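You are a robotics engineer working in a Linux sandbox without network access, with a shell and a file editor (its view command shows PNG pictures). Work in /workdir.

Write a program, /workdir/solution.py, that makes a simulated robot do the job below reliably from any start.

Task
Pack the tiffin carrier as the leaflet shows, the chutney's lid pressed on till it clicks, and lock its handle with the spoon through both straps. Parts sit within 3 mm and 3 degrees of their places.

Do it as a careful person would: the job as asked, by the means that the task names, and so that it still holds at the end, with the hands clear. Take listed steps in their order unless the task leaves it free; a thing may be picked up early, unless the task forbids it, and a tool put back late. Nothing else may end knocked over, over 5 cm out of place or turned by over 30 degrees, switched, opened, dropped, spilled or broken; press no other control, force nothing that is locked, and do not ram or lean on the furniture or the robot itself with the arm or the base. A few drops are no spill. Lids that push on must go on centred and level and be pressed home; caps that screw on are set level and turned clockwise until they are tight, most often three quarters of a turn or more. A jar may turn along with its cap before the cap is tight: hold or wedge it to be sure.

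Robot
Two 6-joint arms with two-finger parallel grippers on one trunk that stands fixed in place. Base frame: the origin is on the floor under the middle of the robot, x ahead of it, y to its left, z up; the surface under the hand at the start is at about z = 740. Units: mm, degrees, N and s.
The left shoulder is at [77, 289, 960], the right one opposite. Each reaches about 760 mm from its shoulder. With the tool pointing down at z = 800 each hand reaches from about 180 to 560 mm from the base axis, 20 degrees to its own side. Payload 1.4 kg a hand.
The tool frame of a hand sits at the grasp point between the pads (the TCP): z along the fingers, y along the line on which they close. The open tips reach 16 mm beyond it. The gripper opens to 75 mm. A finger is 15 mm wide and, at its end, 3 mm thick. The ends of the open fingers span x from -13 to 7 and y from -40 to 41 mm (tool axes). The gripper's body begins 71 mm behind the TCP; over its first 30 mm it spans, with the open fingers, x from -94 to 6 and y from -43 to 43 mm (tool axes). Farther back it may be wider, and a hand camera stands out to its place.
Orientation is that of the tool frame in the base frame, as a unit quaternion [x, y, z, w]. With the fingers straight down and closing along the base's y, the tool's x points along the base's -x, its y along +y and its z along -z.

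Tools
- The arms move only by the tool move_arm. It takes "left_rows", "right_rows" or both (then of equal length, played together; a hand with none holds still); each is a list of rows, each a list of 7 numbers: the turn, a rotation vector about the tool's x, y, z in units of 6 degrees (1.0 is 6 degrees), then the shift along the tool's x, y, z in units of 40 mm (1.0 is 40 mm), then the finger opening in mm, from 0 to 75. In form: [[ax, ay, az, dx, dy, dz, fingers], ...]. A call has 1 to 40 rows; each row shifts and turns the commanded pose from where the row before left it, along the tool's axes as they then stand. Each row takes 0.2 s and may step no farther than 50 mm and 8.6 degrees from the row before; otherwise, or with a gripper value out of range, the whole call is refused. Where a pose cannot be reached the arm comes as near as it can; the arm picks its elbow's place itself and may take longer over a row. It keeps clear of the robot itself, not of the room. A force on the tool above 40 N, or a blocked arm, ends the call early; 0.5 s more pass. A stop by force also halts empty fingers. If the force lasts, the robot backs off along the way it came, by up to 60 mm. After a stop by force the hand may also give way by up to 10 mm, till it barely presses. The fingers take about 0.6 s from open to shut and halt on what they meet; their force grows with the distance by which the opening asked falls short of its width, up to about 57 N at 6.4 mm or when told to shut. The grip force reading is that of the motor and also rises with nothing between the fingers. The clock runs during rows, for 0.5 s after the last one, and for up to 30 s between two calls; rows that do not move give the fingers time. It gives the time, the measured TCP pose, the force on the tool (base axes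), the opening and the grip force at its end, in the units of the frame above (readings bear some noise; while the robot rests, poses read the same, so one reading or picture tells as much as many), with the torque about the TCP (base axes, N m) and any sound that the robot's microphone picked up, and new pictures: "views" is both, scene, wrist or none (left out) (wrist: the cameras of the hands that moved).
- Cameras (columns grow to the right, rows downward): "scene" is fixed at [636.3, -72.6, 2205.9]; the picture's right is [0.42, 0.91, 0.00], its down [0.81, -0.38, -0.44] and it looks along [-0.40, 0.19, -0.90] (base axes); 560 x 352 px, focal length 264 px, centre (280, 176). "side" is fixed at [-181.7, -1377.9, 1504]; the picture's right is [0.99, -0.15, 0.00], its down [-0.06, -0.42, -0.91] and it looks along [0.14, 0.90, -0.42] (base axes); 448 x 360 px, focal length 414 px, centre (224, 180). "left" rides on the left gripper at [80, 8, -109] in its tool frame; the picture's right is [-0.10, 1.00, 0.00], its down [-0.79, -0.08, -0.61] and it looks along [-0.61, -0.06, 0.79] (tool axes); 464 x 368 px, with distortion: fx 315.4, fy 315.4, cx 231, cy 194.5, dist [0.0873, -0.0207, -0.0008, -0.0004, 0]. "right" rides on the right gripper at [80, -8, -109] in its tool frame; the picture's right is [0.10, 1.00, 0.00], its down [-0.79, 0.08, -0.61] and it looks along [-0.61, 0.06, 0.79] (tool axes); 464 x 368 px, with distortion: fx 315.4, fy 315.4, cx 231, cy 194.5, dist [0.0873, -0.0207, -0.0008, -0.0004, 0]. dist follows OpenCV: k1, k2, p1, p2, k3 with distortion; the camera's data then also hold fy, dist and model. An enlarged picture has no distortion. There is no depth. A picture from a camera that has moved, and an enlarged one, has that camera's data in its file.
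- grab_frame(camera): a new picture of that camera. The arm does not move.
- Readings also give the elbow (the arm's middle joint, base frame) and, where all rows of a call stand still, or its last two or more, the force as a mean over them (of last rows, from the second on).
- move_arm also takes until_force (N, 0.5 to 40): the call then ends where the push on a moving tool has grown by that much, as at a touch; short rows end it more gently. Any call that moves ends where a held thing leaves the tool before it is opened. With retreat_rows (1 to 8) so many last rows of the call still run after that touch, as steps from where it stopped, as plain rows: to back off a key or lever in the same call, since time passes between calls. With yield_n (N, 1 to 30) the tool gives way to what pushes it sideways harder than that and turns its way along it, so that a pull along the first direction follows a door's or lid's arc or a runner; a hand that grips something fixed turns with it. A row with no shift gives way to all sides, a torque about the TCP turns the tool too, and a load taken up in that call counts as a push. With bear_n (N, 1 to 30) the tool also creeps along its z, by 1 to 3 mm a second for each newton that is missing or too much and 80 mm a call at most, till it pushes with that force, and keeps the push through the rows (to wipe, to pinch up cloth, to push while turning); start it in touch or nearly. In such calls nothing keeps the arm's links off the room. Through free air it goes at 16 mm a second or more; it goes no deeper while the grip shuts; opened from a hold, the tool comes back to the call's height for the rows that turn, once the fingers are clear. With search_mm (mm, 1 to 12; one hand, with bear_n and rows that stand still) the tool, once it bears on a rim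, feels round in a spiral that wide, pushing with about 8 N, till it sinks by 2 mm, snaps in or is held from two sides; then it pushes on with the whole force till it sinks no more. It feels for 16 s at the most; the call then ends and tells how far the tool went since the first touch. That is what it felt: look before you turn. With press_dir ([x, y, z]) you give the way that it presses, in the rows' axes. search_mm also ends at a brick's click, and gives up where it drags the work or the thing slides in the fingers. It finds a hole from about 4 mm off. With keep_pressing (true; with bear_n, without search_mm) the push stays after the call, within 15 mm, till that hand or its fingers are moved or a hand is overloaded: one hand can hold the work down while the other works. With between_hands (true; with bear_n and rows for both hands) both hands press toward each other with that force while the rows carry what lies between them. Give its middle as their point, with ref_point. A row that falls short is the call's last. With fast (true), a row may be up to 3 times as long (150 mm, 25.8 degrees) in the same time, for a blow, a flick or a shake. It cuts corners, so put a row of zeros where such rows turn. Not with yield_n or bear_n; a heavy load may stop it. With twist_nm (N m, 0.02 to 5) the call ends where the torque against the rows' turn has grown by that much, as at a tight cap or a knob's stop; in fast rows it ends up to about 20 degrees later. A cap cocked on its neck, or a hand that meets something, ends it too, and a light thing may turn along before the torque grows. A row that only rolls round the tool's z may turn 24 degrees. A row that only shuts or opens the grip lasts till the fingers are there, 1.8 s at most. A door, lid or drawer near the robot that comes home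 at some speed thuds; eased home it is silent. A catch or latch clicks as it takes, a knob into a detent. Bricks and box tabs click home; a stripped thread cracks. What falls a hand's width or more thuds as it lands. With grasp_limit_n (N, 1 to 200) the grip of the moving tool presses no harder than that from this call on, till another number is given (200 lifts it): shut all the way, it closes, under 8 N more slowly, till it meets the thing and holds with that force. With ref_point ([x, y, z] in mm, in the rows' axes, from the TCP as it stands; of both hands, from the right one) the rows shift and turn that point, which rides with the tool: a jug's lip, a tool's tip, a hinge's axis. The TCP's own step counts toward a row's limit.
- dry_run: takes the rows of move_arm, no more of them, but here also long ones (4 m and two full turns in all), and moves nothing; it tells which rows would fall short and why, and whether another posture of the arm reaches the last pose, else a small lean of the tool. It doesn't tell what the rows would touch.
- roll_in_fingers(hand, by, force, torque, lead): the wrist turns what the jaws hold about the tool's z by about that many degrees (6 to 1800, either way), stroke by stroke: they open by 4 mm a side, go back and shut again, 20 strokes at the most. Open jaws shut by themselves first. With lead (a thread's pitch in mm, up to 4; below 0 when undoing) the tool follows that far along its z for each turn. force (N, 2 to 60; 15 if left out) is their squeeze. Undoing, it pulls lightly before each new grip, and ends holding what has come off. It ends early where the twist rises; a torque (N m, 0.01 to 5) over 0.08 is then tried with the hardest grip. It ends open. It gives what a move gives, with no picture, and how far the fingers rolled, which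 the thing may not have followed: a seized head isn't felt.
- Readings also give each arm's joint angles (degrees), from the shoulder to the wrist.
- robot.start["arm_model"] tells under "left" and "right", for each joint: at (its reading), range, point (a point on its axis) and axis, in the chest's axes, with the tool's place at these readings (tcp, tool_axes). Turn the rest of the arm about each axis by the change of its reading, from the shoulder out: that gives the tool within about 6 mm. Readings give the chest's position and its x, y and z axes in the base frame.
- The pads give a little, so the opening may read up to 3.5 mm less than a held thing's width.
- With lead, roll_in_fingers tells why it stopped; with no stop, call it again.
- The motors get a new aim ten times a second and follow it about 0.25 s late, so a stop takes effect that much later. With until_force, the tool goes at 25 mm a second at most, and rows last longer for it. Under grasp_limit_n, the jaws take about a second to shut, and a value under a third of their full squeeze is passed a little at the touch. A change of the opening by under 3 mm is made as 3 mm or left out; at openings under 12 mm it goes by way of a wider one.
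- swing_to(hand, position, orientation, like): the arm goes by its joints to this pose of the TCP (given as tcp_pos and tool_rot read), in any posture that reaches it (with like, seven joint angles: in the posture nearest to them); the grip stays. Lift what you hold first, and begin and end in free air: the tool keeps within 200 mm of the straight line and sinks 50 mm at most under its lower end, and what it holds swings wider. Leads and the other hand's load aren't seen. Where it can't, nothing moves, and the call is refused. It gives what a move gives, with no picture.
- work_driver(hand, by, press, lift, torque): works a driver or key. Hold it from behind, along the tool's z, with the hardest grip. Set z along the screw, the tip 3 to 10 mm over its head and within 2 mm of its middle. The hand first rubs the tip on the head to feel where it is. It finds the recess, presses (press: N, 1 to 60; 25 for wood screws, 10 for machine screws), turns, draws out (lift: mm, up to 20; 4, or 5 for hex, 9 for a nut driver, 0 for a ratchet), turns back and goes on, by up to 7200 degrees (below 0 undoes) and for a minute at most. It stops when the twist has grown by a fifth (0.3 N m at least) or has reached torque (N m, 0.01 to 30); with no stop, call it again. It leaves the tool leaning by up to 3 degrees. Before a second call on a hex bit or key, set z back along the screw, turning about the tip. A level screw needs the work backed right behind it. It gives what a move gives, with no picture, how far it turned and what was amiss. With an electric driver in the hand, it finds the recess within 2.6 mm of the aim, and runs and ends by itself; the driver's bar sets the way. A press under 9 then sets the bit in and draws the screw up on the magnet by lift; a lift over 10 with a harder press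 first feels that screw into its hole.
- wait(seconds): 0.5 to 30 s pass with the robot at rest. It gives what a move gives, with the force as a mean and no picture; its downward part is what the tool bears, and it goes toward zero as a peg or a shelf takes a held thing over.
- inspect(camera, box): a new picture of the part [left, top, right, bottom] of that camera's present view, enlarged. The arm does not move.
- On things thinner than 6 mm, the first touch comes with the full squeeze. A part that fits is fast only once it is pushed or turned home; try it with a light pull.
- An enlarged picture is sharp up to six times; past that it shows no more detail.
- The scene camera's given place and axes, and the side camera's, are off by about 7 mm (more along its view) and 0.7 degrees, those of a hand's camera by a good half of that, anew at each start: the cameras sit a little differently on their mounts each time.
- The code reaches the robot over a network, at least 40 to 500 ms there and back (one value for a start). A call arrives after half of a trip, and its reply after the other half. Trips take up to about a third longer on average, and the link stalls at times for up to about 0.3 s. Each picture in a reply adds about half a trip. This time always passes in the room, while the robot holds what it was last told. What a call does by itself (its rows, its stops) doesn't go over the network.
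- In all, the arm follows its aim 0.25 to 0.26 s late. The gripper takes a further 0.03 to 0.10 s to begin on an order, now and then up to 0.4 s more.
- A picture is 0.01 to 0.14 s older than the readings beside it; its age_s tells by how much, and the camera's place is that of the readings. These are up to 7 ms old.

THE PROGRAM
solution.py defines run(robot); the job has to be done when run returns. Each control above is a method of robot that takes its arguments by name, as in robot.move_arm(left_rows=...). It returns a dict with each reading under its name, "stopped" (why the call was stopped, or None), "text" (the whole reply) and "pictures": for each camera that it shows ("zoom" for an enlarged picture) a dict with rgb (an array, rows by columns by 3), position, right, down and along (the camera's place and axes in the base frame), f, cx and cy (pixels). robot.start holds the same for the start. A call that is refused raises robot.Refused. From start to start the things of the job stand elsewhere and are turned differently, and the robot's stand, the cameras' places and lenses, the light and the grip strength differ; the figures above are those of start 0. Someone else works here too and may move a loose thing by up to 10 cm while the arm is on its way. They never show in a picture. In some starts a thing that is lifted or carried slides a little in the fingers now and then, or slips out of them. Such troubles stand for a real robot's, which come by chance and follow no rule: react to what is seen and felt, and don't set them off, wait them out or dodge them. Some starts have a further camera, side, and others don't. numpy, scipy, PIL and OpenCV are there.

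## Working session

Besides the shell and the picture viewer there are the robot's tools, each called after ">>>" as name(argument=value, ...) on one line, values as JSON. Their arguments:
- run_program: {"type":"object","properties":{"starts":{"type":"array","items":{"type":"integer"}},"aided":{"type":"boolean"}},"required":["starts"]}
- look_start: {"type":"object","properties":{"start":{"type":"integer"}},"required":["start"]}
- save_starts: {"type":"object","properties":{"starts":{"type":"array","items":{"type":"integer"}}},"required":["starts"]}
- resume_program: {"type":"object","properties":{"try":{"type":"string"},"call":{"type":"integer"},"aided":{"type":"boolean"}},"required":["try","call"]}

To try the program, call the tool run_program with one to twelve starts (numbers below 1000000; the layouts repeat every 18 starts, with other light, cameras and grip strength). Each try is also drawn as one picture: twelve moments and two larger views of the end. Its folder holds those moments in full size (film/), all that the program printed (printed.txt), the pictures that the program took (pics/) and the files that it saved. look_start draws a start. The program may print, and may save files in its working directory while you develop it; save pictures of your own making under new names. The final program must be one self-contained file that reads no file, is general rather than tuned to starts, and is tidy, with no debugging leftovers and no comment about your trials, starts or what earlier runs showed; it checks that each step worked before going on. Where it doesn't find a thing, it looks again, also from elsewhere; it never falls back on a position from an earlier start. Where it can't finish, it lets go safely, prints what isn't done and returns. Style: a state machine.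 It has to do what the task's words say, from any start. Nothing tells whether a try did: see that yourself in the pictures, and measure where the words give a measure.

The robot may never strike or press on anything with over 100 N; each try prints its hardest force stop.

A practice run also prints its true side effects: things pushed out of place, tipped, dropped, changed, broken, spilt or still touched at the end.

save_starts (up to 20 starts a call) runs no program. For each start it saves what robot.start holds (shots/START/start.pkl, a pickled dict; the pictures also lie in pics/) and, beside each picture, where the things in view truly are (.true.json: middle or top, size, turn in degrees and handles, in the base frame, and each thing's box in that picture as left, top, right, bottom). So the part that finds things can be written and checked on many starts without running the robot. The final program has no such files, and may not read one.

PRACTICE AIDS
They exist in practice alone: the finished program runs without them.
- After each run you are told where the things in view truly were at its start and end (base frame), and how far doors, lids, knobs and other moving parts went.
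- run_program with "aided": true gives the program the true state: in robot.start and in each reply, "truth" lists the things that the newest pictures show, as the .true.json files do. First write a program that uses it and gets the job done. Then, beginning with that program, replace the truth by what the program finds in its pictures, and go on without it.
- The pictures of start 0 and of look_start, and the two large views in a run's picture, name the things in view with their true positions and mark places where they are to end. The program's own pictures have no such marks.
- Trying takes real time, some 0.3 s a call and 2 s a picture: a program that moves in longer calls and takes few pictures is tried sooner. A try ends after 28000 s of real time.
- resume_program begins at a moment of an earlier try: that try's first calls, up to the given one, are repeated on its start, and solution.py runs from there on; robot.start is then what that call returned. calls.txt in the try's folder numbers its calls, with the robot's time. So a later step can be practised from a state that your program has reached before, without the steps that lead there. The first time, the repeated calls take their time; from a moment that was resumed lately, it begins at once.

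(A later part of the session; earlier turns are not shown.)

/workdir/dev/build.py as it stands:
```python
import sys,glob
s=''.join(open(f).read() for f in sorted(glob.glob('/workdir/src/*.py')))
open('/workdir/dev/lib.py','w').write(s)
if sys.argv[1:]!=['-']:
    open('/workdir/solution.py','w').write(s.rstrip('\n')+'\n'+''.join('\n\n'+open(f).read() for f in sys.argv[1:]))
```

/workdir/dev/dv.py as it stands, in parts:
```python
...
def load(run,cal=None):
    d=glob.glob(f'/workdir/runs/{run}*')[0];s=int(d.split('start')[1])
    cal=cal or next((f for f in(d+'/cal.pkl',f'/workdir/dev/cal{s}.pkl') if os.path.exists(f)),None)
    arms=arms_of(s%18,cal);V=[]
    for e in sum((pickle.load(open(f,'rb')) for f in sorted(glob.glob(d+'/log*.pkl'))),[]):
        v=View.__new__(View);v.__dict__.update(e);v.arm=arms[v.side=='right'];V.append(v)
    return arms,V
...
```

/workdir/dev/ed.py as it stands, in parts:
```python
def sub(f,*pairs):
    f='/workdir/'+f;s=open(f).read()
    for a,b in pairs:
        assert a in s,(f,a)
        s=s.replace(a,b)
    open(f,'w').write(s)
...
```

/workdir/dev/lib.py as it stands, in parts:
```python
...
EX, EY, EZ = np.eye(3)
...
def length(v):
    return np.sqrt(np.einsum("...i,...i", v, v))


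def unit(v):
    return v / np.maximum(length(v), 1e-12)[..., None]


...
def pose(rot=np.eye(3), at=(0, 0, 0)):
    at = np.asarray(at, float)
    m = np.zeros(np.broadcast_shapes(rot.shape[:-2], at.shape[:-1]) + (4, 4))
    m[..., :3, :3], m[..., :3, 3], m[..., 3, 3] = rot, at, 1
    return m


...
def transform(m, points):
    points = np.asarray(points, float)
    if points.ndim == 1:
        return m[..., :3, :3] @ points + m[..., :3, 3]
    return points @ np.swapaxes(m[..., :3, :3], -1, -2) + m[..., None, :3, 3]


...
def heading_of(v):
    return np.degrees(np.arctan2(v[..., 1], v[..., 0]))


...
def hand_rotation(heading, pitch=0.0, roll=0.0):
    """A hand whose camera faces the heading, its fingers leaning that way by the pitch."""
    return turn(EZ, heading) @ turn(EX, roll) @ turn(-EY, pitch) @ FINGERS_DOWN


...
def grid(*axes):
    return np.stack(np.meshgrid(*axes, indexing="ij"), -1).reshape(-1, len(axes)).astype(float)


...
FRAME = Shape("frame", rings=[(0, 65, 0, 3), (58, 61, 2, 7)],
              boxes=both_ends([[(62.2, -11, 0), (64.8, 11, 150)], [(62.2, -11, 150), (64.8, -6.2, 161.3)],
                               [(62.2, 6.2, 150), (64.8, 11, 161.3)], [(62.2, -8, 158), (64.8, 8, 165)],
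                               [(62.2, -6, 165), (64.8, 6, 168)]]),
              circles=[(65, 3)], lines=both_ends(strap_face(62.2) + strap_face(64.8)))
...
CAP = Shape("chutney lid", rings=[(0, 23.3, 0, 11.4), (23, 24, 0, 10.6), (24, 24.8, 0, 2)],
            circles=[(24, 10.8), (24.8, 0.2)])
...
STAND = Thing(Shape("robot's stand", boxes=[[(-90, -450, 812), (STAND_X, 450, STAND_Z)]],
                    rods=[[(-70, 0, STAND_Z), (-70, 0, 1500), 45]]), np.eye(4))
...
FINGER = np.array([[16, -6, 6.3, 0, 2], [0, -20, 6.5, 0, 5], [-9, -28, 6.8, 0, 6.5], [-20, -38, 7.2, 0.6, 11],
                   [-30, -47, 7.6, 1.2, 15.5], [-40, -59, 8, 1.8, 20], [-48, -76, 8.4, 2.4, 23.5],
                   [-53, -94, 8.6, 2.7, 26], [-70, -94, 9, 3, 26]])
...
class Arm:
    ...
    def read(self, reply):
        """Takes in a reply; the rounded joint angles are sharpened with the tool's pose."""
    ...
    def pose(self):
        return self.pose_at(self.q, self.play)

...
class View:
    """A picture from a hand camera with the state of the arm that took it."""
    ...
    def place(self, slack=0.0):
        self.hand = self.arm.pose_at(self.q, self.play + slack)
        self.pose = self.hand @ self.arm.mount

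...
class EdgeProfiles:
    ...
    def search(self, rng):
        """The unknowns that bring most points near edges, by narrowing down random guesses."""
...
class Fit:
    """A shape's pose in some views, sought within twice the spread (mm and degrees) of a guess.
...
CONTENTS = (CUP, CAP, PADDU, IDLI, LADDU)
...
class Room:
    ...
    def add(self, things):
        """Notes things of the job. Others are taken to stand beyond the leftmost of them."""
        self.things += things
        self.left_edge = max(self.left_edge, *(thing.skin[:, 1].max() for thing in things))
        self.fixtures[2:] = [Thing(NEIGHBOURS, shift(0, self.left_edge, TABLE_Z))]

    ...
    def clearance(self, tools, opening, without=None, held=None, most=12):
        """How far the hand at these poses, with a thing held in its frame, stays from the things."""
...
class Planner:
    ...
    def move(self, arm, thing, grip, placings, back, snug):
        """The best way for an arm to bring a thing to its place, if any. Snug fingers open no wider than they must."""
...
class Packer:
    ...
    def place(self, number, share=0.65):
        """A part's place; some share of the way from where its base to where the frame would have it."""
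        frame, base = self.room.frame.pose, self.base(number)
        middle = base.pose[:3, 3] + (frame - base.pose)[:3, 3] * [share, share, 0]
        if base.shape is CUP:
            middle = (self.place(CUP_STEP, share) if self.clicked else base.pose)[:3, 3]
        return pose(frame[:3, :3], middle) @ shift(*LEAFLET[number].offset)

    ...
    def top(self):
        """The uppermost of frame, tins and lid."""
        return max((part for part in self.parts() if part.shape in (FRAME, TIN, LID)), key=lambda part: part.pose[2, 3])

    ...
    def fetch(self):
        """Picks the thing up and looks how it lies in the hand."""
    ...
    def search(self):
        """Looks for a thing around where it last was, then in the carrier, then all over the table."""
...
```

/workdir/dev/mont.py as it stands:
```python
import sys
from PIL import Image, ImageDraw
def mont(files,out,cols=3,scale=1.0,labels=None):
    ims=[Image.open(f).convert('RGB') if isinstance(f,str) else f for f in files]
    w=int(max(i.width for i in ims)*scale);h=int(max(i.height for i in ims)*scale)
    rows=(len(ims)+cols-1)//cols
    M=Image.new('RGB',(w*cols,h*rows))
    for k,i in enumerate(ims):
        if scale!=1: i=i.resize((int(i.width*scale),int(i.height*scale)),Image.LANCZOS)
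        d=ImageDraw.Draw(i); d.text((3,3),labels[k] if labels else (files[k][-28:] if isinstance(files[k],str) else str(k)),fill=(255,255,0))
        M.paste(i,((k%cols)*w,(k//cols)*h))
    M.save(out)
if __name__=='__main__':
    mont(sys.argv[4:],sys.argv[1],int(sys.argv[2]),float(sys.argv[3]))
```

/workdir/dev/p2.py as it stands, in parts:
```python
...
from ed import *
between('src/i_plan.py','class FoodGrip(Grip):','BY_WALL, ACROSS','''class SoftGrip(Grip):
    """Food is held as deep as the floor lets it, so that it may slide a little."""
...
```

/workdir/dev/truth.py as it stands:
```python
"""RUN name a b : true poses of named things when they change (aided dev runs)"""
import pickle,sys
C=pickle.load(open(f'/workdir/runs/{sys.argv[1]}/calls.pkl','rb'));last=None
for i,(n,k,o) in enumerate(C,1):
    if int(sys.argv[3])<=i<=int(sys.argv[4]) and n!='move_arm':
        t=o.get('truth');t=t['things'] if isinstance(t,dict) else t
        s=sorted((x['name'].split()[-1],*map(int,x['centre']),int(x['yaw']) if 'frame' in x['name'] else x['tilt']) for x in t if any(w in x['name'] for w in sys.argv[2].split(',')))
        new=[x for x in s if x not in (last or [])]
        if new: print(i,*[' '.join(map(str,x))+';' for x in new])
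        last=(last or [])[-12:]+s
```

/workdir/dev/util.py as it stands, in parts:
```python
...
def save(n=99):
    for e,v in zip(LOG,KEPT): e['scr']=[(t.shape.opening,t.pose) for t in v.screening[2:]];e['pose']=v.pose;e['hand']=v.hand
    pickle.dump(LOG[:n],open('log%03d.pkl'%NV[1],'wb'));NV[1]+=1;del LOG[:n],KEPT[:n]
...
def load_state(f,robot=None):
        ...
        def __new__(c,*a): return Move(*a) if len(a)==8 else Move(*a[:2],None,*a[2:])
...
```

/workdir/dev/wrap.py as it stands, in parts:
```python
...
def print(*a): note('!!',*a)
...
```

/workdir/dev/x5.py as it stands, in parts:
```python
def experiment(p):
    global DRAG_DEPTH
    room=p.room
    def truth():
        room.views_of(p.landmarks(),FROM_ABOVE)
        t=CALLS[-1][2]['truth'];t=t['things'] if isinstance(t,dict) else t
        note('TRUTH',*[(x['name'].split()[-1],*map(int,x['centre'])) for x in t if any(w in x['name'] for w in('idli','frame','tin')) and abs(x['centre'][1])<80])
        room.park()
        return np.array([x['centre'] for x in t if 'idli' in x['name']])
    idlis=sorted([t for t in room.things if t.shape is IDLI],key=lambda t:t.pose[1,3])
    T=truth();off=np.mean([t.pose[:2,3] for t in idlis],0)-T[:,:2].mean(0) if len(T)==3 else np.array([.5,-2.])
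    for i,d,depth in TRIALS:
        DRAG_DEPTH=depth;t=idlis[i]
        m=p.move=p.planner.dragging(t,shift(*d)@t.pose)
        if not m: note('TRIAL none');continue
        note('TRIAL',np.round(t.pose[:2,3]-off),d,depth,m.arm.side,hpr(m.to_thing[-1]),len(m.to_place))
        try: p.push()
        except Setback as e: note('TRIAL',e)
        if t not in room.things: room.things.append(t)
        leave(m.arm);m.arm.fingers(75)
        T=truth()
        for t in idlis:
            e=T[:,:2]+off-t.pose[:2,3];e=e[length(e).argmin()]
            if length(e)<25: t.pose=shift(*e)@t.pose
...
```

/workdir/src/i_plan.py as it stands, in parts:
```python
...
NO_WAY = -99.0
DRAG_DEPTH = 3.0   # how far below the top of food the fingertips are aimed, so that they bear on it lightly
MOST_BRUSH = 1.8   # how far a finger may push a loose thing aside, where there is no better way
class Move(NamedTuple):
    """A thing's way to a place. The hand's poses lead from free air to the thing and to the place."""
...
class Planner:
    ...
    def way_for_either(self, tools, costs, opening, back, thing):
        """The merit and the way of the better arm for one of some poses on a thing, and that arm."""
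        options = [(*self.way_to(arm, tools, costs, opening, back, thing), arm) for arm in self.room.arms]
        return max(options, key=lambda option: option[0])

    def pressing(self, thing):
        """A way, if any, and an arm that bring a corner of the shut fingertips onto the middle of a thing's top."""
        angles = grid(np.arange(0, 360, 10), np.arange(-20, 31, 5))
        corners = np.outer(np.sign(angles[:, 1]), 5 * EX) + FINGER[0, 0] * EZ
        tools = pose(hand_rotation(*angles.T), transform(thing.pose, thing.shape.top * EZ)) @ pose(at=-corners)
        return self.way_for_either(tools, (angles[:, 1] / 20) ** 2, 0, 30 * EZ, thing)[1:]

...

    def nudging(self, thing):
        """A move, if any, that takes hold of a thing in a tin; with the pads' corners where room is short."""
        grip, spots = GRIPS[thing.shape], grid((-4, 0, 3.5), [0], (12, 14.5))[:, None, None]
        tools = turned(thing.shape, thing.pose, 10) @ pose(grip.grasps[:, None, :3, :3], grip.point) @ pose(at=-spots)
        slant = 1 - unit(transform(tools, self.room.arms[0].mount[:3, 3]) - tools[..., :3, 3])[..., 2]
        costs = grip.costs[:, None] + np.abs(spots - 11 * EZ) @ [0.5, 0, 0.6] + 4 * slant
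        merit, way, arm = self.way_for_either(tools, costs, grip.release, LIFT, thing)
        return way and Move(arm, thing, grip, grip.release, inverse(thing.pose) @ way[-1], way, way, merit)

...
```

```bash
cd /workdir; grep 'TRIAL\|TRUTH' runs/068_start153/trace.txt | tr -d "'(,)" | sed 's/ 800//g; s/ 824//; s/ 767//; s/ 809//' | cut -c1-120; grep settle runs/068_start153/trace.txt | awk '{z=$6+0} z<828' | head -12 | cut -c1-100
```

```text
859 TRUTH frame 497 -5 tin 496 -5 tin 495 -6 idli 471 -30 idli 525 -6 idli 481 22
860 TRIAL [470 -30.] 11 0 3 right 12000 12
889 TRUTH frame 497 -5 tin 496 -5 tin 496 -6 idli 474 -31 idli 525 -6 idli 482 22
890 TRIAL [482 22.] -8 0 3 left -140-50 12
923 TRUTH frame 497 -5 tin 496 -5 tin 496 -6 idli 475 -31 idli 525 -6 idli 480 22
924 TRIAL [480 22.] 8 0 4.5 left -14000 12
956 TRUTH frame 497 -5 tin 496 -5 tin 496 -6 idli 475 -31 idli 525 -6 idli 483 22
957 TRIAL [525 -6.] 8 0 4.5 right 40200 12
991 TRUTH frame 497 -5 tin 497 -5 tin 497 -6 idli 475 -31 idli 529 -5 idli 484 22
992 TRIAL [529 -5.] -8 0 2 right 40250 12
1021 TRUTH frame 497 -5 tin 497 -5 tin 497 -5 idli 475 -30 idli 529 -4 idli 484 22
1022 TRIAL [484 22.] 0 6 6 left -140-50 12
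1055 TRUTH frame 497 -5 tin 497 -5 tin 497 -5 idli 476 -30 idli 529 -5 idli 485 24
1056 TRIAL [485 24.] 0 -4 3 left -140-50 12
1087 TRUTH frame 497 -5 tin 498 -5 tin 497 -5 idli 476 -30 idli 529 -5 idli 485 23
871 settle r [470.5 -31.1 822.7] [0 0.5 2 0.1 -0.2 0.1] F [1.9 1.6 3.]
876 settle r [470.5 -31.1 822.7] [0.5 0.5 1.2 0 -0.3 0.1] F [-4.1 -3.2 2.7]
880 settle r [476.2 -30.9 823.3] [-0.5 0.1 1.6 0 -0.2 0.1] F [-4.9 -4.2 0.6]
884 settle r [481.5 -31.1 822.7] [0.7 0.6 2.6 0 -0.3 -0.1] F [5.9 4.2 1.4]
907 settle l [484 22.1 823.] [0.6 0.7 2.3 0 -0.1 -0.] F [1 -0.3 3.9]
912 settle l [484 22.1 823.] [0.4 0.6 2 0 -0.1 -0.] F [-1.4 0.6 2.2]
916 settle l [476 22.1 823.] [3 -0.8 2.1 -0.3 -0.4 0.2] F [1.4 -1.2 2.2]
941 settle l [479.6 19.8 821.6] [1 -0.5 3.2 -0.3 -0.3 -0.1] F [-5.1 4.6 0.2]
946 settle l [479.6 19.8 821.6] [1.2 -0.2 2.8 -0.1 -0.3 -0.1] F [1.2 -0.4 4.4]
950 settle l [487.6 19.8 821.6] [-0.6 -1.3 2.8 -0.2 0.1 0.1] F [3.9 -4.6 4.7]
974 settle r [525.7 -9.2 821.6] [2 1 4.2 0.3 -0.6 -0.] F [-7.9 -4.5 1.8]
979 settle r [525.7 -9.2 821.6] [2.3 1 3.9 0.4 -0.6 -0.] F [-7.2 -3.2 0.9]
```

```bash
cd /workdir; python3 - <<'E'
import sys;sys.path.insert(0,'dev')
from ed import *
s=open('src/i_plan.py').read()
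a=s.index('    def pressing(');b=s.index('    def nudging(')
s=s[:a]+'''    def pressing(self, thing, aside=0):
        """A way, if any, and an arm that bring a corner of the shut fingertips onto a thing's top."""
        angles = grid(np.arange(0, 360, 10), np.arange(-20, 31, 5))
        corners = np.outer(np.sign(angles[:, 1]), 5 * EX) + FINGER[0, 0] * EZ
        tools = pose(hand_rotation(*angles.T), transform(thing.pose, thing.shape.top * EZ) + aside) @ pose(at=-corners)
        return self.way_for_either(tools, (angles[:, 1] / 20) ** 2, 0, 30 * EZ, thing)[1:]

    def dragging(self, thing, place):
        """A move, if any, in which the shut fingertips rest lightly on the back of food and draw it toward a place."""
        travel = DRAG_GAIN * (place - thing.pose)[:3, 3] * [1, 1, 0]
        way, arm = self.pressing(thing, -DRAG_BACK * thing.shape.radius * unit(travel) - DRAG_DEPTH * EZ)
        if not way:
            return None
        tools = pose(at=np.linspace(0, travel, 12)) @ way[-1]
        clear = tools[np.logical_and.accumulate(self.room.clearance(tools, 0, thing) > 0)]
        return Move(arm, thing, None, 0, None, way, clear, 0) if len(clear) > 2 else None

'''+s[b:]
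s=s.replace('DRAG_DEPTH = 3.0 ','DRAG_GAIN, DRAG_BACK = 1, 0.5\nDRAG_DEPTH = 3.0 ')
open('src/i_plan.py','w').write(s)
sub('dev/x5.py',("global DRAG_DEPTH","global DRAG_DEPTH,DRAG_BACK"),("DRAG_DEPTH=depth","DRAG_DEPTH,DRAG_BACK=depth"))
s=open('dev/x5.py').read();s=s[:s.index('TRIALS=')]+'TRIALS=[(0,(11,0),(4,.5)),(2,(-8,0),(4,.5)),(2,(8,0),(4.5,.7)),(1,(-8,0),(4.5,.7)),(1,(8,0),(3.5,.6)),(0,(-8,0),(5.5,.8))]\n';open('dev/x5.py','w').write(s)
E
dev/b.sh
```

```text
(no output)
```

>>> resume_program(try="067_start153", call=857, aided=true)

```text
start 153: the program ran to its end; ended at 2780 s after 169 calls; force stops 0; side effects: none; picture: runs/069_start153/film.png
truly, at the start (base frame, mm): carrier frame middle [498.0, -6.0, 824.0], turned 88.0 degrees; tiffin tin middle [286.0, 159.0, 763.0], turned 90.0 degrees; tiffin tin middle [271.0, 311.0, 763.0], turned 88.0 degrees; tiffin tin middle [443.0, 345.0, 763.0], turned 65.0 degrees; shallow tiffin lid middle [454.0, 155.0, 748.0], turned 83.0 degrees; fried paddu dumpling middle [475.0, -271.0, 757.0], turned 145.0 degrees; fried paddu dumpling middle [360.0, -336.0, 757.0], turned -145.0 degrees; fried paddu dumpling middle [282.0, -378.0, 755.0], turned 160.0 degrees; fried paddu dumpling middle [337.0, -115.0, 757.0], turned -172.0 degrees; small idli middle [351.0, -239.0, 754.0], turned 60.0 degrees; small idli middle [653.0, -350.0, 750.0], turned 77.0 degrees; small idli middle [365.0, -24.0, 750.0], turned 62.0 degrees; boondi laddu middle [632.0, -282.0, 755.0], turned 87.0 degrees; boondi laddu middle [427.0, -366.0, 759.0], turned 78.0 degrees; chutney cup middle [274.0, 55.0, 754.0], turned -175.0 degrees; carrier handle middle [563.0, 220.0, 763.0], turned -90.0 degrees
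truly, at the end (base frame, mm): carrier frame middle [497.0, -5.0, 824.0], turned 88.0 degrees; tiffin tin middle [496.0, -5.0, 767.0], turned 29.0 degrees; tiffin tin middle [271.0, 311.0, 763.0], turned 88.0 degrees; tiffin tin middle [495.0, -6.0, 809.0], turned -9.0 degrees; shallow tiffin lid middle [454.0, 155.0, 748.0], turned 83.0 degrees; small idli middle [472.0, -31.0, 800.0], turned 30.0 degrees; small idli middle [522.0, -6.0, 800.0], turned 73.0 degrees; small idli middle [480.0, 22.0, 800.0], turned -139.0 degrees; boondi laddu middle [632.0, -282.0, 755.0], turned 87.0 degrees; boondi laddu middle [427.0, -366.0, 759.0], turned 78.0 degrees; chutney cup middle [274.0, 55.0, 754.0], turned -175.0 degrees; carrier handle middle [563.0, 220.0, 763.0], turned -90.0 degrees; long locking spoon middle [558.0, -206.0, 756.0], turned -90.0 degrees; green chutney lid middle [253.0, -41.0, 745.0], turned 95.0 degrees; leaf-lined tray middle [351.0, -239.0, 742.0], turned -93.0 degrees; noodle sieve middle [493.0, 565.0, 746.0], turned 90.0 degrees
```

```bash
cd /workdir; grep 'TRIAL\|TRUTH' runs/069_start153/trace.txt | tr -d "'(,)" | sed 's/ 800//g; s/ 824//; s/ 767//; s/ 809//' | cut -c1-120
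```

```text
859 TRUTH frame 497 -5 tin 496 -5 tin 495 -6 idli 471 -30 idli 525 -6 idli 481 22
860 TRIAL [470 -30.] 11 0 4 0.5 right 11050 12
890 TRUTH frame 497 -5 tin 496 -5 tin 495 -6 idli 476 -31 idli 525 -6 idli 482 22
891 TRIAL [482 22.] -8 0 4 0.5 left -150-100 12
920 TRUTH frame 497 -5 tin 496 -5 tin 495 -6 idli 476 -31 idli 525 -6 idli 477 23
921 TRIAL [477 23.] 8 0 4.5 0.7 left -11050 10
947 TRUTH frame 497 -5 tin 496 -5 tin 496 -6 idli 476 -31 idli 525 -6 idli 480 22
948 TRIAL [525 -6.] -8 0 4.5 0.7 right 80300 12
970 TRUTH frame 497 -5 tin 496 -5 tin 496 -6 idli 476 -31 idli 520 -6 idli 480 22
971 TRIAL [520 -6.] 8 0 3.5 0.6 right 0200 12
992 TRUTH frame 497 -5 tin 496 -5 tin 496 -6 idli 476 -31 idli 522 -6 idli 480 22
993 TRIAL [476 -31.] -8 0 5.5 0.8 right 140-100 12
1025 TRUTH frame 497 -5 tin 496 -5 tin 495 -6 idli 472 -31 idli 522 -6 idli 480 22
```

```bash
cd /workdir; python3 - <<'E'
import sys;sys.path.insert(0,'dev')
from ed import *
sub('src/i_plan.py',
("DRAG_GAIN, DRAG_BACK = 1, 0.5\nDRAG_DEPTH = 3.0   # how far below the top of food the fingertips are aimed, so that they bear on it lightly\n","DRAG_SHARE = 0.6   # of the fingertips' way by which food follows them\n"),
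("travel = DRAG_GAIN * (place - thing.pose)[:3, 3] * [1, 1, 0]","travel = (place - thing.pose)[:3, 3] * [1, 1, 0] / DRAG_SHARE"),
("-DRAG_BACK * thing.shape.radius * unit(travel) - DRAG_DEPTH * EZ","-thing.shape.radius / 2 * unit(travel) - 4 * EZ"))
E
dev/b.sh '{"resume":["067_start153",857],"setbacks":14,"upto":10}'
```

```text
(no output)
```

>>> resume_program(try="067_start153", call=857, aided=true)

```text
start 153: the program ran to its end; ended at 3070 s after 242 calls; force stops 0; side effects: none; picture: runs/070_start153/film.png
truly, at the start (base frame, mm): carrier frame middle [498.0, -6.0, 824.0], turned 88.0 degrees; tiffin tin middle [286.0, 159.0, 763.0], turned 90.0 degrees; tiffin tin middle [271.0, 311.0, 763.0], turned 88.0 degrees; tiffin tin middle [443.0, 345.0, 763.0], turned 65.0 degrees; shallow tiffin lid middle [454.0, 155.0, 748.0], turned 83.0 degrees; fried paddu dumpling middle [475.0, -271.0, 757.0], turned 145.0 degrees; fried paddu dumpling middle [360.0, -336.0, 757.0], turned -145.0 degrees; fried paddu dumpling middle [282.0, -378.0, 755.0], turned 160.0 degrees; fried paddu dumpling middle [337.0, -115.0, 757.0], turned -172.0 degrees; small idli middle [351.0, -239.0, 754.0], turned 60.0 degrees; small idli middle [653.0, -350.0, 750.0], turned 77.0 degrees; small idli middle [365.0, -24.0, 750.0], turned 62.0 degrees; boondi laddu middle [632.0, -282.0, 755.0], turned 87.0 degrees; boondi laddu middle [427.0, -366.0, 759.0], turned 78.0 degrees; chutney cup middle [274.0, 55.0, 754.0], turned -175.0 degrees; carrier handle middle [563.0, 220.0, 763.0], turned -90.0 degrees
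truly, at the end (base frame, mm): carrier frame middle [497.0, -5.0, 824.0], turned 88.0 degrees; tiffin tin middle [496.0, -5.0, 767.0], turned 30.0 degrees; tiffin tin middle [497.0, -7.0, 851.0], turned -21.0 degrees; tiffin tin middle [496.0, -6.0, 809.0], turned -9.0 degrees; shallow tiffin lid middle [454.0, 155.0, 748.0], turned 83.0 degrees; small idli middle [478.0, -31.0, 800.0], turned 30.0 degrees; small idli middle [482.0, 22.0, 800.0], turned -139.0 degrees; boondi laddu middle [632.0, -282.0, 755.0], turned 87.0 degrees; boondi laddu middle [427.0, -366.0, 759.0], turned 78.0 degrees; chutney cup middle [274.0, 55.0, 754.0], turned -175.0 degrees; carrier handle middle [563.0, 220.0, 763.0], turned -90.0 degrees; long locking spoon middle [558.0, -206.0, 756.0], turned -90.0 degrees; green chutney lid middle [253.0, -41.0, 745.0], turned 95.0 degrees; spoon rest middle [558.0, -200.0, 748.0], turned -90.0 degrees; leaflet middle [720.0, -25.0, 873.0], turned -97.0 degrees; leaf-lined tray middle [351.0, -239.0, 742.0], turned -93.0 degrees
```

```bash
cd /workdir; grep '!!\|==' runs/070_start153/trace.txt | grep -v 'move_arm' | cut -c1-110
```

```text
1053 !! OFF [1.1 -2 -0.5] t0.0 
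1056 == MOVE 9 tin l 70,30,0 -42,30,0 m-0.4 
1099 == PLACED [0.6 0 0.4] t0.9 
```

```bash
cd /workdir; grep -v ' F[0-9]\|fingers\|-- [crs]' runs/070_start153/trace.txt | awk '$1<1056 && ($2!="settle" || $6+0<828)' | cut -c1-92 | head -32; python3 dev/truth.py 070_start153 idli 1 200 | cut -c1-80
```

```text
857 -- plan 0 120
857 -- push 3 215
871 settle r [458 -28.9 821.8] [-0.3 -0.8 1.6 -0.2 0 -0.] F [-4.6 -3 2.6]
876 settle r [458 -28.9 821.8] [-0.1 -0.6 1.6 -0.1 0 -0.] F [4.5 2.8 3.5]
880 settle r [464.7 -28.9 822.6] [-4.1 -0.9 0.9 -0.5 0.7 0.2] F [-2.8 -0.1 3.4]
954 -- plan 34 215
954 -- push 37 250
964 settle r [459.7 -29.2 822.6] [0.6 0.1 1.9 0 -0.1 -0.] F [-0.1 0.6 2.4]
969 settle r [459.7 -29.2 822.6] [0.3 -0.2 1.6 0 0 -0.] F [-2.6 -1.2 1.7]
973 settle r [466.2 -28.9 823.4] [-0.4 0 1.7 0 -0.1 0.] F [6 4.8 0.4]
977 settle r [472.4 -28.4 822.6] [-0.4 -0.8 2 -0.1 0 -0.] F [-3.8 -2.9 2.9]
1053 !! OFF [1.1 -2 -0.5] t0.0 
4 idli 471 -30 800 0; idli 481 22 800 0; idli 525 -6 800 0;
29 idli 472 -30 800 0; idli 482 22 800 0;
127 idli 478 -31 800 0;
```

```bash
cd /workdir/dev; export OMP_NUM_THREADS=1 OPENBLAS_NUM_THREADS=1; cat > t73.py <<'E'
from dv import *
import re
np.set_printoptions(precision=2,suppress=True,linewidth=170)
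rows=[]
for d in sorted(glob.glob('/workdir/runs/067_start*')):
    if not os.path.exists(d+'/calls.pkl'): continue
    C=pickle.load(open(d+'/calls.pkl','rb'));fs=sorted(glob.glob(d+'/state*.pkl'));num=lambda f:int(re.findall(r'state(\d+)',f)[0])
    for f in [f for f in fs if f.endswith('check.pkl')]:
        nx=[g for g in fs if num(g)>num(f)][0]
        if not nx.endswith('choose.pkl'): continue
        q,_=load_state(nx);T=[]
        for n,k,o in C[num(f):num(nx)]:
            if n=='inspect': t=o['truth'];T+=t['things'] if isinstance(t,dict) else t
        th=q.move.thing;key={'lid':'tiffin lid','tin':'tiffin tin','spoon':'locking spoon'}.get(th.shape.name,th.shape.name)
        fr=[x for x in T if 'frame' in x['name']];c=[x['centre'][:2] for x in T if key in x['name']]
        if not fr or not c or th not in q.room.things: continue
        fr=fr[-1];F=q.room.frame.pose;yaw=heading_of(F[:3,0]);dy=(fr['yaw']-yaw+90)%180-90
        bel=(th.pose-F)[:2,3];tr=np.array(c)-fr['centre'][:2];tr=tr[length(tr-bel).argmin()]
        if length(tr-bel)<6: rows.append([int(d[-3:]),q.number,*(tr-bel),dy,*(th.pose-q.place(q.number,1))[:2,3],q.number in q.packed])
R=np.array(rows);np.save('meas.npy',R)
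for name,ns in (('tin0',[0]),('paddu',[1,2,3,4]),('tin5',[5]),('idli',[6,7,8]),('tin9',[9]),('cup',[10]),('laddu',[11,12]),('cap',[13]),('lid',[14]),('handle',[15])):
    k=np.isin(R[:,1],ns);print(name,k.sum(),'true-belief',R[k,2:5].mean(0),R[k,2:5].std(0),'belief',R[k,5:7].mean(0),R[k,5:7].std(0))
k=np.isin(R[:,1],[1,2,3,4,6,7,8,10,11,12])
for s in np.unique(R[:,0]): print(int(s),R[k&(R[:,0]==s),2:5].mean(0),R[k&(R[:,0]==s),2:4].std(0))
E
python3 build.py -; python3 t73.py
```

```text
tin0 10 true-belief [ 0.03  0.25 -0.17] [0.62 0.63 0.57] belief [-0.13 -0.45] [0.72 0.36]
paddu 55 true-belief [ 0.55  0.08 -0.49] [0.49 0.54 1.26] belief [-0.03 -0.25] [1.42 1.39]
tin5 11 true-belief [ 0.03  0.23 -0.14] [0.57 0.55 0.52] belief [ 0.06 -0.68] [0.89 0.85]
idli 42 true-belief [ 0.29  0.43 -0.17] [0.93 0.66 0.49] belief [ 0.05 -0.28] [1.35 1.37]
tin9 10 true-belief [ 0.19  0.15 -0.24] [0.43 0.42 0.54] belief [-0.09 -0.45] [0.64 0.7 ]
cup 11 true-belief [ 0.15 -0.05 -0.27] [0.53 0.32 0.52] belief [0.15 0.08] [0.75 0.71]
laddu 25 true-belief [ 0.26  0.22 -0.14] [0.45 0.49 0.59] belief [ 0.11 -0.6 ] [0.79 0.76]
cap 0 true-belief [nan nan nan] [nan nan nan] belief [nan nan] [nan nan]
lid 11 true-belief [-0.18 -0.16 -0.1 ] [0.53 0.34 0.56] belief [-0.27 -0.38] [1.06 0.82]
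handle 10 true-belief [-0.01 -0.05 -0.33] [0.32 0.79 0.52] belief [0.41 0.05] [0.85 0.51]
149 [ 0.48  0.14 -0.76] [0.56 0.37]
153 [-0.9   0.81  0.43] [1.1  0.53]
161 [ 0.61  0.1  -0.17] [0.35 0.46]
163 [ 0.55 -0.   -0.28] [0.48 0.25]
164 [ 0.33 -0.15  0.3 ] [0.54 0.45]
165 [ 0.67  0.53 -1.47] [0.47 0.62]
166 [ 0.55 -0.03  0.87] [0.47 0.46]
167 [ 0.17 -0.15 -1.04] [0.36 0.3 ]
168 [ 0.5   0.15 -0.54] [0.49 0.48]
169 [ 0.17 -0.08  0.14] [0.39 0.46]
170 [ 0.63  0.74 -0.48] [0.56 0.67]/workdir/dev/t73.py:22: RuntimeWarning: Mean of empty slice.
  k=np.isin(R[:,1],ns);print(name,k.sum(),'true-belief',R[k,2:5].mean(0),R[k,2:5].std(0),'belief',R[k,5:7].mean(0),R[k,5:7].std(0))
numpy/_core/_methods.py:136: RuntimeWarning: invalid value encountered in divide
  ret = um.true_divide(
numpy/_core/_methods.py:222: RuntimeWarning: Degrees of freedom <= 0 for slice
  ret = _var(a, axis=axis, dtype=dtype, out=out, ddof=ddof,
numpy/_core/_methods.py:180: RuntimeWarning: invalid value encountered in divide
  arrmean = um.true_divide(arrmean, div, out=arrmean,
numpy/_core/_methods.py:211: RuntimeWarning: invalid value encountered in divide
  ret = um.true_divide(
```

```bash
cd /workdir/dev; export OMP_NUM_THREADS=1 OPENBLAS_NUM_THREADS=1; cat > t74.py <<'E'
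from dv import *
import re,functools
np.set_printoptions(precision=2,suppress=True,linewidth=170)
rows=[]
@functools.lru_cache(3)
def log(d,k): return pickle.load(open(d+'/log%03d.pkl'%k,'rb'))
for d in sorted(glob.glob('/workdir/runs/067_start*')):
    if not os.path.exists(d+'/calls.pkl'): continue
    C=pickle.load(open(d+'/calls.pkl','rb'));fs=sorted(glob.glob(d+'/state*.pkl'));num=lambda f:int(re.findall(r'state(\d+)',f)[0])
    trace=open(d+'/trace.txt').read();nl=len(glob.glob(d+'/log*.pkl'))
    for f in [f for f in fs if f.endswith('check.pkl')]:
        nx=[g for g in fs if num(g)>num(f)][0]
        if not nx.endswith('choose.pkl'): continue
        q,_=load_state(nx);T=[];th=q.move.thing
        if th.shape not in CONTENTS or th.shape is CAP: continue
        for n,k,o in C[num(f):num(nx)]:
            if n=='inspect': t=o['truth'];T+=t['things'] if isinstance(t,dict) else t
        fr=[x for x in T if 'frame' in x['name']];c=[x['centre'][:2] for x in T if th.shape.name in x['name']]
        m=re.search(r'^%d F\d+ [a-z ]+\[(\d+), (\d+)\]'%num(nx),trace,re.M)
        if not fr or not c or th not in q.room.things or not m: continue
        V=[]
        for i in map(int,m.groups()):
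            k=min(i//10,nl-1);e=log(d,k)[i-10*k];v=View.__new__(View);v.__dict__.update(e);v.arm=q.arms[v.side=='right'];v.screening=[STAND];V.append(v)
        fr=fr[-1];F=q.room.frame.pose;others=[t for t in q.room.things if t is not q.room.frame]
        fit=Fit(FRAME,F,V,np.array([.7,.7,0,0,0,.7]),others)
        bel=(th.pose-F)[:2,3];tr=np.array(c)-fr['centre'][:2];tr=tr[length(tr-bel).argmin()]
        dy=lambda F:(fr['yaw']-heading_of(F[:3,0])+90)%180-90
        if length(tr-bel)<6: rows.append([int(d[-3:]),q.number,*(tr-bel),dy(F),*(tr-(th.pose-fit.pose)[:2,3]),dy(fit.pose),fit.support,fit.seen])
R=np.array(rows);np.save('meas2.npy',R)
for name,ns in (('paddu',[1,2,3,4]),('idli',[6,7,8]),('top',[10,11,12])):
    k=np.isin(R[:,1],ns);print(name,k.sum(),'old',R[k,2:5].mean(0),R[k,2:5].std(0),'new',R[k,5:8].mean(0),R[k,5:8].std(0),'sup/seen min',R[k,8:].min(0))
for a in (2,5): print(np.percentile(length(R[:,a:a+2]),[50,90,97,100]),np.percentile(abs(R[:,a+2]),[50,90,97,100]))
E
time python3 t74.py
```

```text
paddu 55 old [ 0.55  0.08 -0.49] [0.49 0.54 1.26] new [ 0.19  0.07 -0.19] [0.43 0.47 0.72] sup/seen min [0.61 0.31]
idli 42 old [ 0.29  0.43 -0.17] [0.93 0.66 0.49] new [ 0.16  0.17 -0.18] [0.45 0.58 0.57] sup/seen min [0.82 0.43]
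top 36 old [ 0.22  0.14 -0.18] [0.48 0.46 0.57] new [ 0.32  0.11 -0.19] [0.46 0.43 0.57] sup/seen min [0.82 0.66]
[0.77 1.39 2.15 2.79] [0.47 1.01 3.37 4.37]
[0.54 1.1  1.39 2.02] [0.45 0.99 1.24 3.05]
real	0m23.103s
user	0m22.447s
sys	0m0.480s
```

```bash
cd /workdir/dev; export OMP_NUM_THREADS=1 OPENBLAS_NUM_THREADS=1; sed -i 's/\[.7,.7,0,0,0,.7\]/[.7,.7,0,0,0,1.5]/' t74.py; python3 t74.py | tail -2; cat > t75.py <<'E'
from dv import *
import re
np.set_printoptions(precision=1,suppress=True,linewidth=170)
acc=[];nud=[]
for d in sorted(glob.glob('/workdir/runs/06[357]_start*')+glob.glob('/workdir/runs/058_start*')):
    fs=sorted(glob.glob(d+'/state*fetch.pkl'));done=set()
    for f in fs:
        p,_=load_state(f)
        g={5:(1,2,3,4),9:(6,7,8),14:(11,12,13)}.get(p.number)
        if g and g not in done and all(n in p.packed for n in g):
            done.add(g);acc+=[(n,length((p.packed[n].pose-p.place(n,1))[:2,3])) for n in g]
    L=[l for l in open(d+'/trace.txt') if '==' in l or '!!' in l and 'move_arm' not in l]
    for a,b in zip(L,L[1:]):
        m=re.search(r'NUDGE (\d+) .* m(-[\d.]+)',a)
        if m:
            v=re.search(r'(?:PLACED|OFF) \[(.*?)\] t\S+ (\[)?',b)
            nud.append((int(m[1]),float(m[2]),length(np.array(v[1].split(),float)[:2]) if v else 99,bool(v and v[2])))
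acc=np.array(acc);nud=np.array(nud)
for g in((1,2,3,4),(6,7,8),(11,12),(13,)):
    a=acc[np.isin(acc[:,0],g),1];print(g,len(a),np.histogram(a,[0,1,1.5,1.8,2.1,2.4,2.7,9])[0])
for lo,hi in((-6,0),(-9,-6),(-13,-9),(-18,-13),(-99,-18)):
    k=(nud[:,1]>lo)&(nud[:,1]<=hi);print(lo,hi,k.sum(),np.histogram(nud[k,2],[0,1,2,3,6,50,100])[0],'others off',int(nud[k,3].sum()))
E
python3 t75.py
```

```text
[0.77 1.39 2.15 2.79] [0.47 1.01 3.37 4.37]
[0.54 1.15 1.44 2.02] [0.45 0.99 1.1  1.55]
(1, 2, 3, 4) 188 [97 52 13 13 11  2  0]
(6, 7, 8) 138 [62 36 21 10  9  0  0]
(11, 12) 90 [48 27  4  7  3  0  1]
(13,) 45 [15 25  4  1  0  0  0]
-6 0 51 [32 17  2  0  0  0] others off 9
-9 -6 24 [14  8  1  1  0  0] others off 8
-13 -9 30 [15  7  3  2  0  3] others off 4
-18 -13 32 [12  7  3  5  0  5] others off 3
-99 -18 3 [2 0 0 1 0 0] others off 0
```

```bash
cd /workdir && grep -n "len(views) > 1" src/k_packer.py && ls runs | tail -5 && wc -l src/*.py
```

```text
109:        if len(views) > 1 and LEAFLET[self.number].shape not in CONTENTS or length(change[:2, 3]) > 5:
067_start169
067_start170
068_start153
069_start153
070_start153
   119 src/a_geometry.py
   131 src/b_shapes.py
    85 src/bb_parts.py
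   314 src/c_arm.py
    89 src/d_view.py
   109 src/e_fit.py
   137 src/f_calibrate.py
   182 src/g_find.py
   286 src/h_room.py
   294 src/i_plan.py
   109 src/j_hands.py
   571 src/k_packer.py
  2426 total
```

```bash
cd /workdir && sed -n 80,135p src/k_packer.py
```

```text
    def top(self):
        """The uppermost of frame, tins and lid."""
        return max((part for part in self.parts() if part.shape in (FRAME, TIN, LID)), key=lambda part: part.pose[2, 3])

    def shift_carrier(self, change):
        for thing in [thing for thing in self.room.things if self.room.on_carrier(thing.pose)]:
            thing.pose = change @ thing.pose

    def carrier_shift(self, view, turned_by):
        """How far from where it is thought to be a view shows the carrier."""
        part = self.top() if LEAFLET[self.number].shape in CONTENTS or view.arm.held else self.room.frame
        seen = Thing(part.shape, part.pose)
        try:
            refit(self.room, seen, [view], [2.5, 2.5, 1, 0, 0, turned_by * (part.shape is FRAME)], original=part)
        except Lost:
            raise Lost(self.room.frame) from None
        return shift(*(seen.pose - part.pose)[:3, 3])

    def align(self, views, turned_by):
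        """Corrects where views were taken from, so that they agree about the carrier."""
        for view in views:
            back = inverse(self.carrier_shift(view, turned_by))
            view.pose, view.hand = back @ view.pose, back @ view.hand

    def measure_carrier(self, views):
        """Takes the carrier to stand where the first view shows it."""
        change = self.carrier_shift(views[0], turned_by=1.5)
        self.shift_carrier(change)
        self.align(views[1:], turned_by=1.5)
        if len(views) > 1 and LEAFLET[self.number].shape not in CONTENTS or length(change[:2, 3]) > 5:
            refit(self.room, self.room.frame, views, [0.7, 0.7, 0, 0, 0, 1.5])

    def landmarks(self):
        """The points of the carrier that matter for the present step."""
        shape, top = LEAFLET[self.number].shape, self.top()
        rim = transform(top.pose, 60 * around(24) + top.shape.rings[-1][3] * EZ)
        straps = transform(self.room.frame.pose, grid([-63.5, 63.5], [-11, 11], np.linspace(150, FRAME.top, 6)))
        return np.vstack([rim, straps]) if shape not in CONTENTS else rim

    # States

    def run(self):
        state = self.survey
        while state:
            state = self.step(state)

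    def step(self, state):
        try:
            return state()
        except (Setback, self.robot.Refused) as setback:
            print("Setback:", setback)
            self.setbacks[self.number] += 1
            if isinstance(setback, Lost):
                self.forget(setback.thing)
            if state in (self.fetch, self.nudge, self.push):
                self.planner.failed.append(self.move.to_thing[-1])
```

```bash
cd /workdir && diff -r dev/src066 src | head -220
```

```text
diff -r dev/src066/d_view.py src/d_view.py
4a5,7
> SHADES = np.float32(256)  # to one grey level, in a smoothed picture
> 
> 
28c31
<         return past_hand(self, int(2 + self.focal / 130)).astype(np.float32)
---
>         return past_hand(self, int(2 + self.focal / 130)) * np.uint8(255)
32c35
<         return cv2.GaussianBlur(self.rgb.astype(np.float32), (0, 0), 0.7)
---
>         return cv2.GaussianBlur(np.uint16(SHADES * self.rgb), (7, 7), 0.7)
37c40
<         strips = cv2.blur(self.smooth, (1, 7))
---
>         strips = cv2.blur(self.smooth / SHADES, (1, 7))
39a43,45
>     def colours(self, pixels):
>         return sample(self.smooth, pixels) / SHADES
> 
42c48
<         red, green, blue = np.moveaxis(np.log((sample(self.smooth, pixels) + 1) / self.arm.table_colour), -1, 0)
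---
>         red, green, blue = np.moveaxis(np.log((self.colours(pixels) + 1) / self.arm.table_colour), -1, 0)
66c72
<         return np.all((pixels >= border) & (pixels <= size - 1 - border), axis=-1) & (sample(self.free, pixels) > 0.99)
---
>         return np.all((pixels >= border) & (pixels <= size - 1 - border), axis=-1) & (sample(self.free, pixels) > 252)
diff -r dev/src066/e_fit.py src/e_fit.py
45c45
<             colours = np.mean([sample(view.smooth, spots + s * ways[:, None]) for s in beside], axis=0)
---
>             colours = np.mean([view.colours(spots + s * ways[:, None]) for s in beside], axis=0)
60c60
<             moves = guesses @ self.motion.T
---
>             moves = np.float32(guesses) @ np.float32(self.motion.T)
diff -r dev/src066/g_find.py src/g_find.py
23c23
<     return np.median(np.vstack([sample(view.smooth, p[view.shows(p)]) for view, p in zip(views, pixels)]), axis=0)
---
>     return np.median(np.vstack([view.colours(p[view.shows(p)]) for view, p in zip(views, pixels)]), axis=0)
49,50c49,50
<     yaws, scores = [0] if disc else np.arange(0, 360 if shape is SPOON else 180, 3), []
<     for yaw in yaws:
---
>     best, yaws = np.zeros((2, *field.shape))
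>     for yaw in [0] if disc else range(0, 360 if shape is SPOON else 180, 3):
54,55c54,55
<         scores.append(cv2.filter2D(field, -1, kernel, borderType=cv2.BORDER_CONSTANT))
<     best, turns = np.max(scores, 0), np.argmax(scores, 0)
---
>         scores = cv2.filter2D(field, -1, kernel, borderType=cv2.BORDER_CONSTANT)
>         best, yaws = np.maximum(scores, best), np.where(scores > best, yaw, yaws)
57c57
<     return [(best[i, j], upright([xs[i], ys[j], z], yaws[turns[i, j]])) for i, j in peaks]
---
>     return [(best[i, j], upright([xs[i], ys[j], z], yaws[i, j])) for i, j in peaks]
131c131
<         slope = np.sqrt(sum(np.sum(d**2, -1) for d in np.gradient(view.smooth, axis=(0, 1)))) / view.grain
---
>         slope = np.sqrt(sum(np.sum(d**2, -1) for d in np.gradient(view.smooth / SHADES, axis=(0, 1)))) / view.grain
diff -r dev/src066/i_plan.py src/i_plan.py
69a70
> DRAG_SHARE = 0.6   # of the fingertips' way by which food follows them
158,159c159,160
<     def pressing(self, thing):
<         """A way, if any, and an arm that bring a corner of the shut fingertips onto the middle of a thing's top."""
---
>     def pressing(self, thing, aside=0):
>         """A way, if any, and an arm that bring a corner of the shut fingertips onto a thing's top."""
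162c163
<         tools = pose(hand_rotation(*angles.T), transform(thing.pose, thing.shape.top * EZ)) @ pose(at=-corners)
---
>         tools = pose(hand_rotation(*angles.T), transform(thing.pose, thing.shape.top * EZ) + aside) @ pose(at=-corners)
163a165,174
> 
>     def dragging(self, thing, place):
>         """A move, if any, in which the shut fingertips rest lightly on the back of food and draw it toward a place."""
>         travel = (place - thing.pose)[:3, 3] * [1, 1, 0] / DRAG_SHARE
>         way, arm = self.pressing(thing, -thing.shape.radius / 2 * unit(travel) - 4 * EZ)
>         if not way:
>             return None
>         tools = pose(at=np.linspace(0, travel, 12)) @ way[-1]
>         clear = tools[np.logical_and.accumulate(self.room.clearance(tools, 0, thing) > 0)]
>         return Move(arm, thing, None, 0, None, way, clear, 0) if len(clear) > 2 else None
diff -r dev/src066/k_packer.py src/k_packer.py
134c134
<             if state in (self.fetch, self.nudge, self.topple):
---
>             if state in (self.fetch, self.nudge, self.push):
197c197
<             return self.topple
---
>             return self.push
212,214c212,215
<         if nudging and not good_enough:
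<             self.move = nudging
<             return self.nudge
---
>         if sliding and not good_enough:
>             self.move = nudging or shape.soft and self.planner.dragging(nearest, place)
>         if self.move:
>             return self.nudge if nudging else self.push
246,247c247,248
<     def topple(self):
<         """Pushes over food that stands on its rim."""
---
>     def push(self):
>         """Moves food with the shut fingertips: over, if it stands on its rim, or else toward its place."""
251d251
<         arm.way_back.append(start)
340c340
<             arm.creep(hand_at(0 if shape.soft or shape is CAP else -1.5), 20, 1, point, tries=1)
---
>             arm.creep(hand_at(0 if shape.soft or shape is CAP else -0.5), 20, 1, point, tries=1)
```

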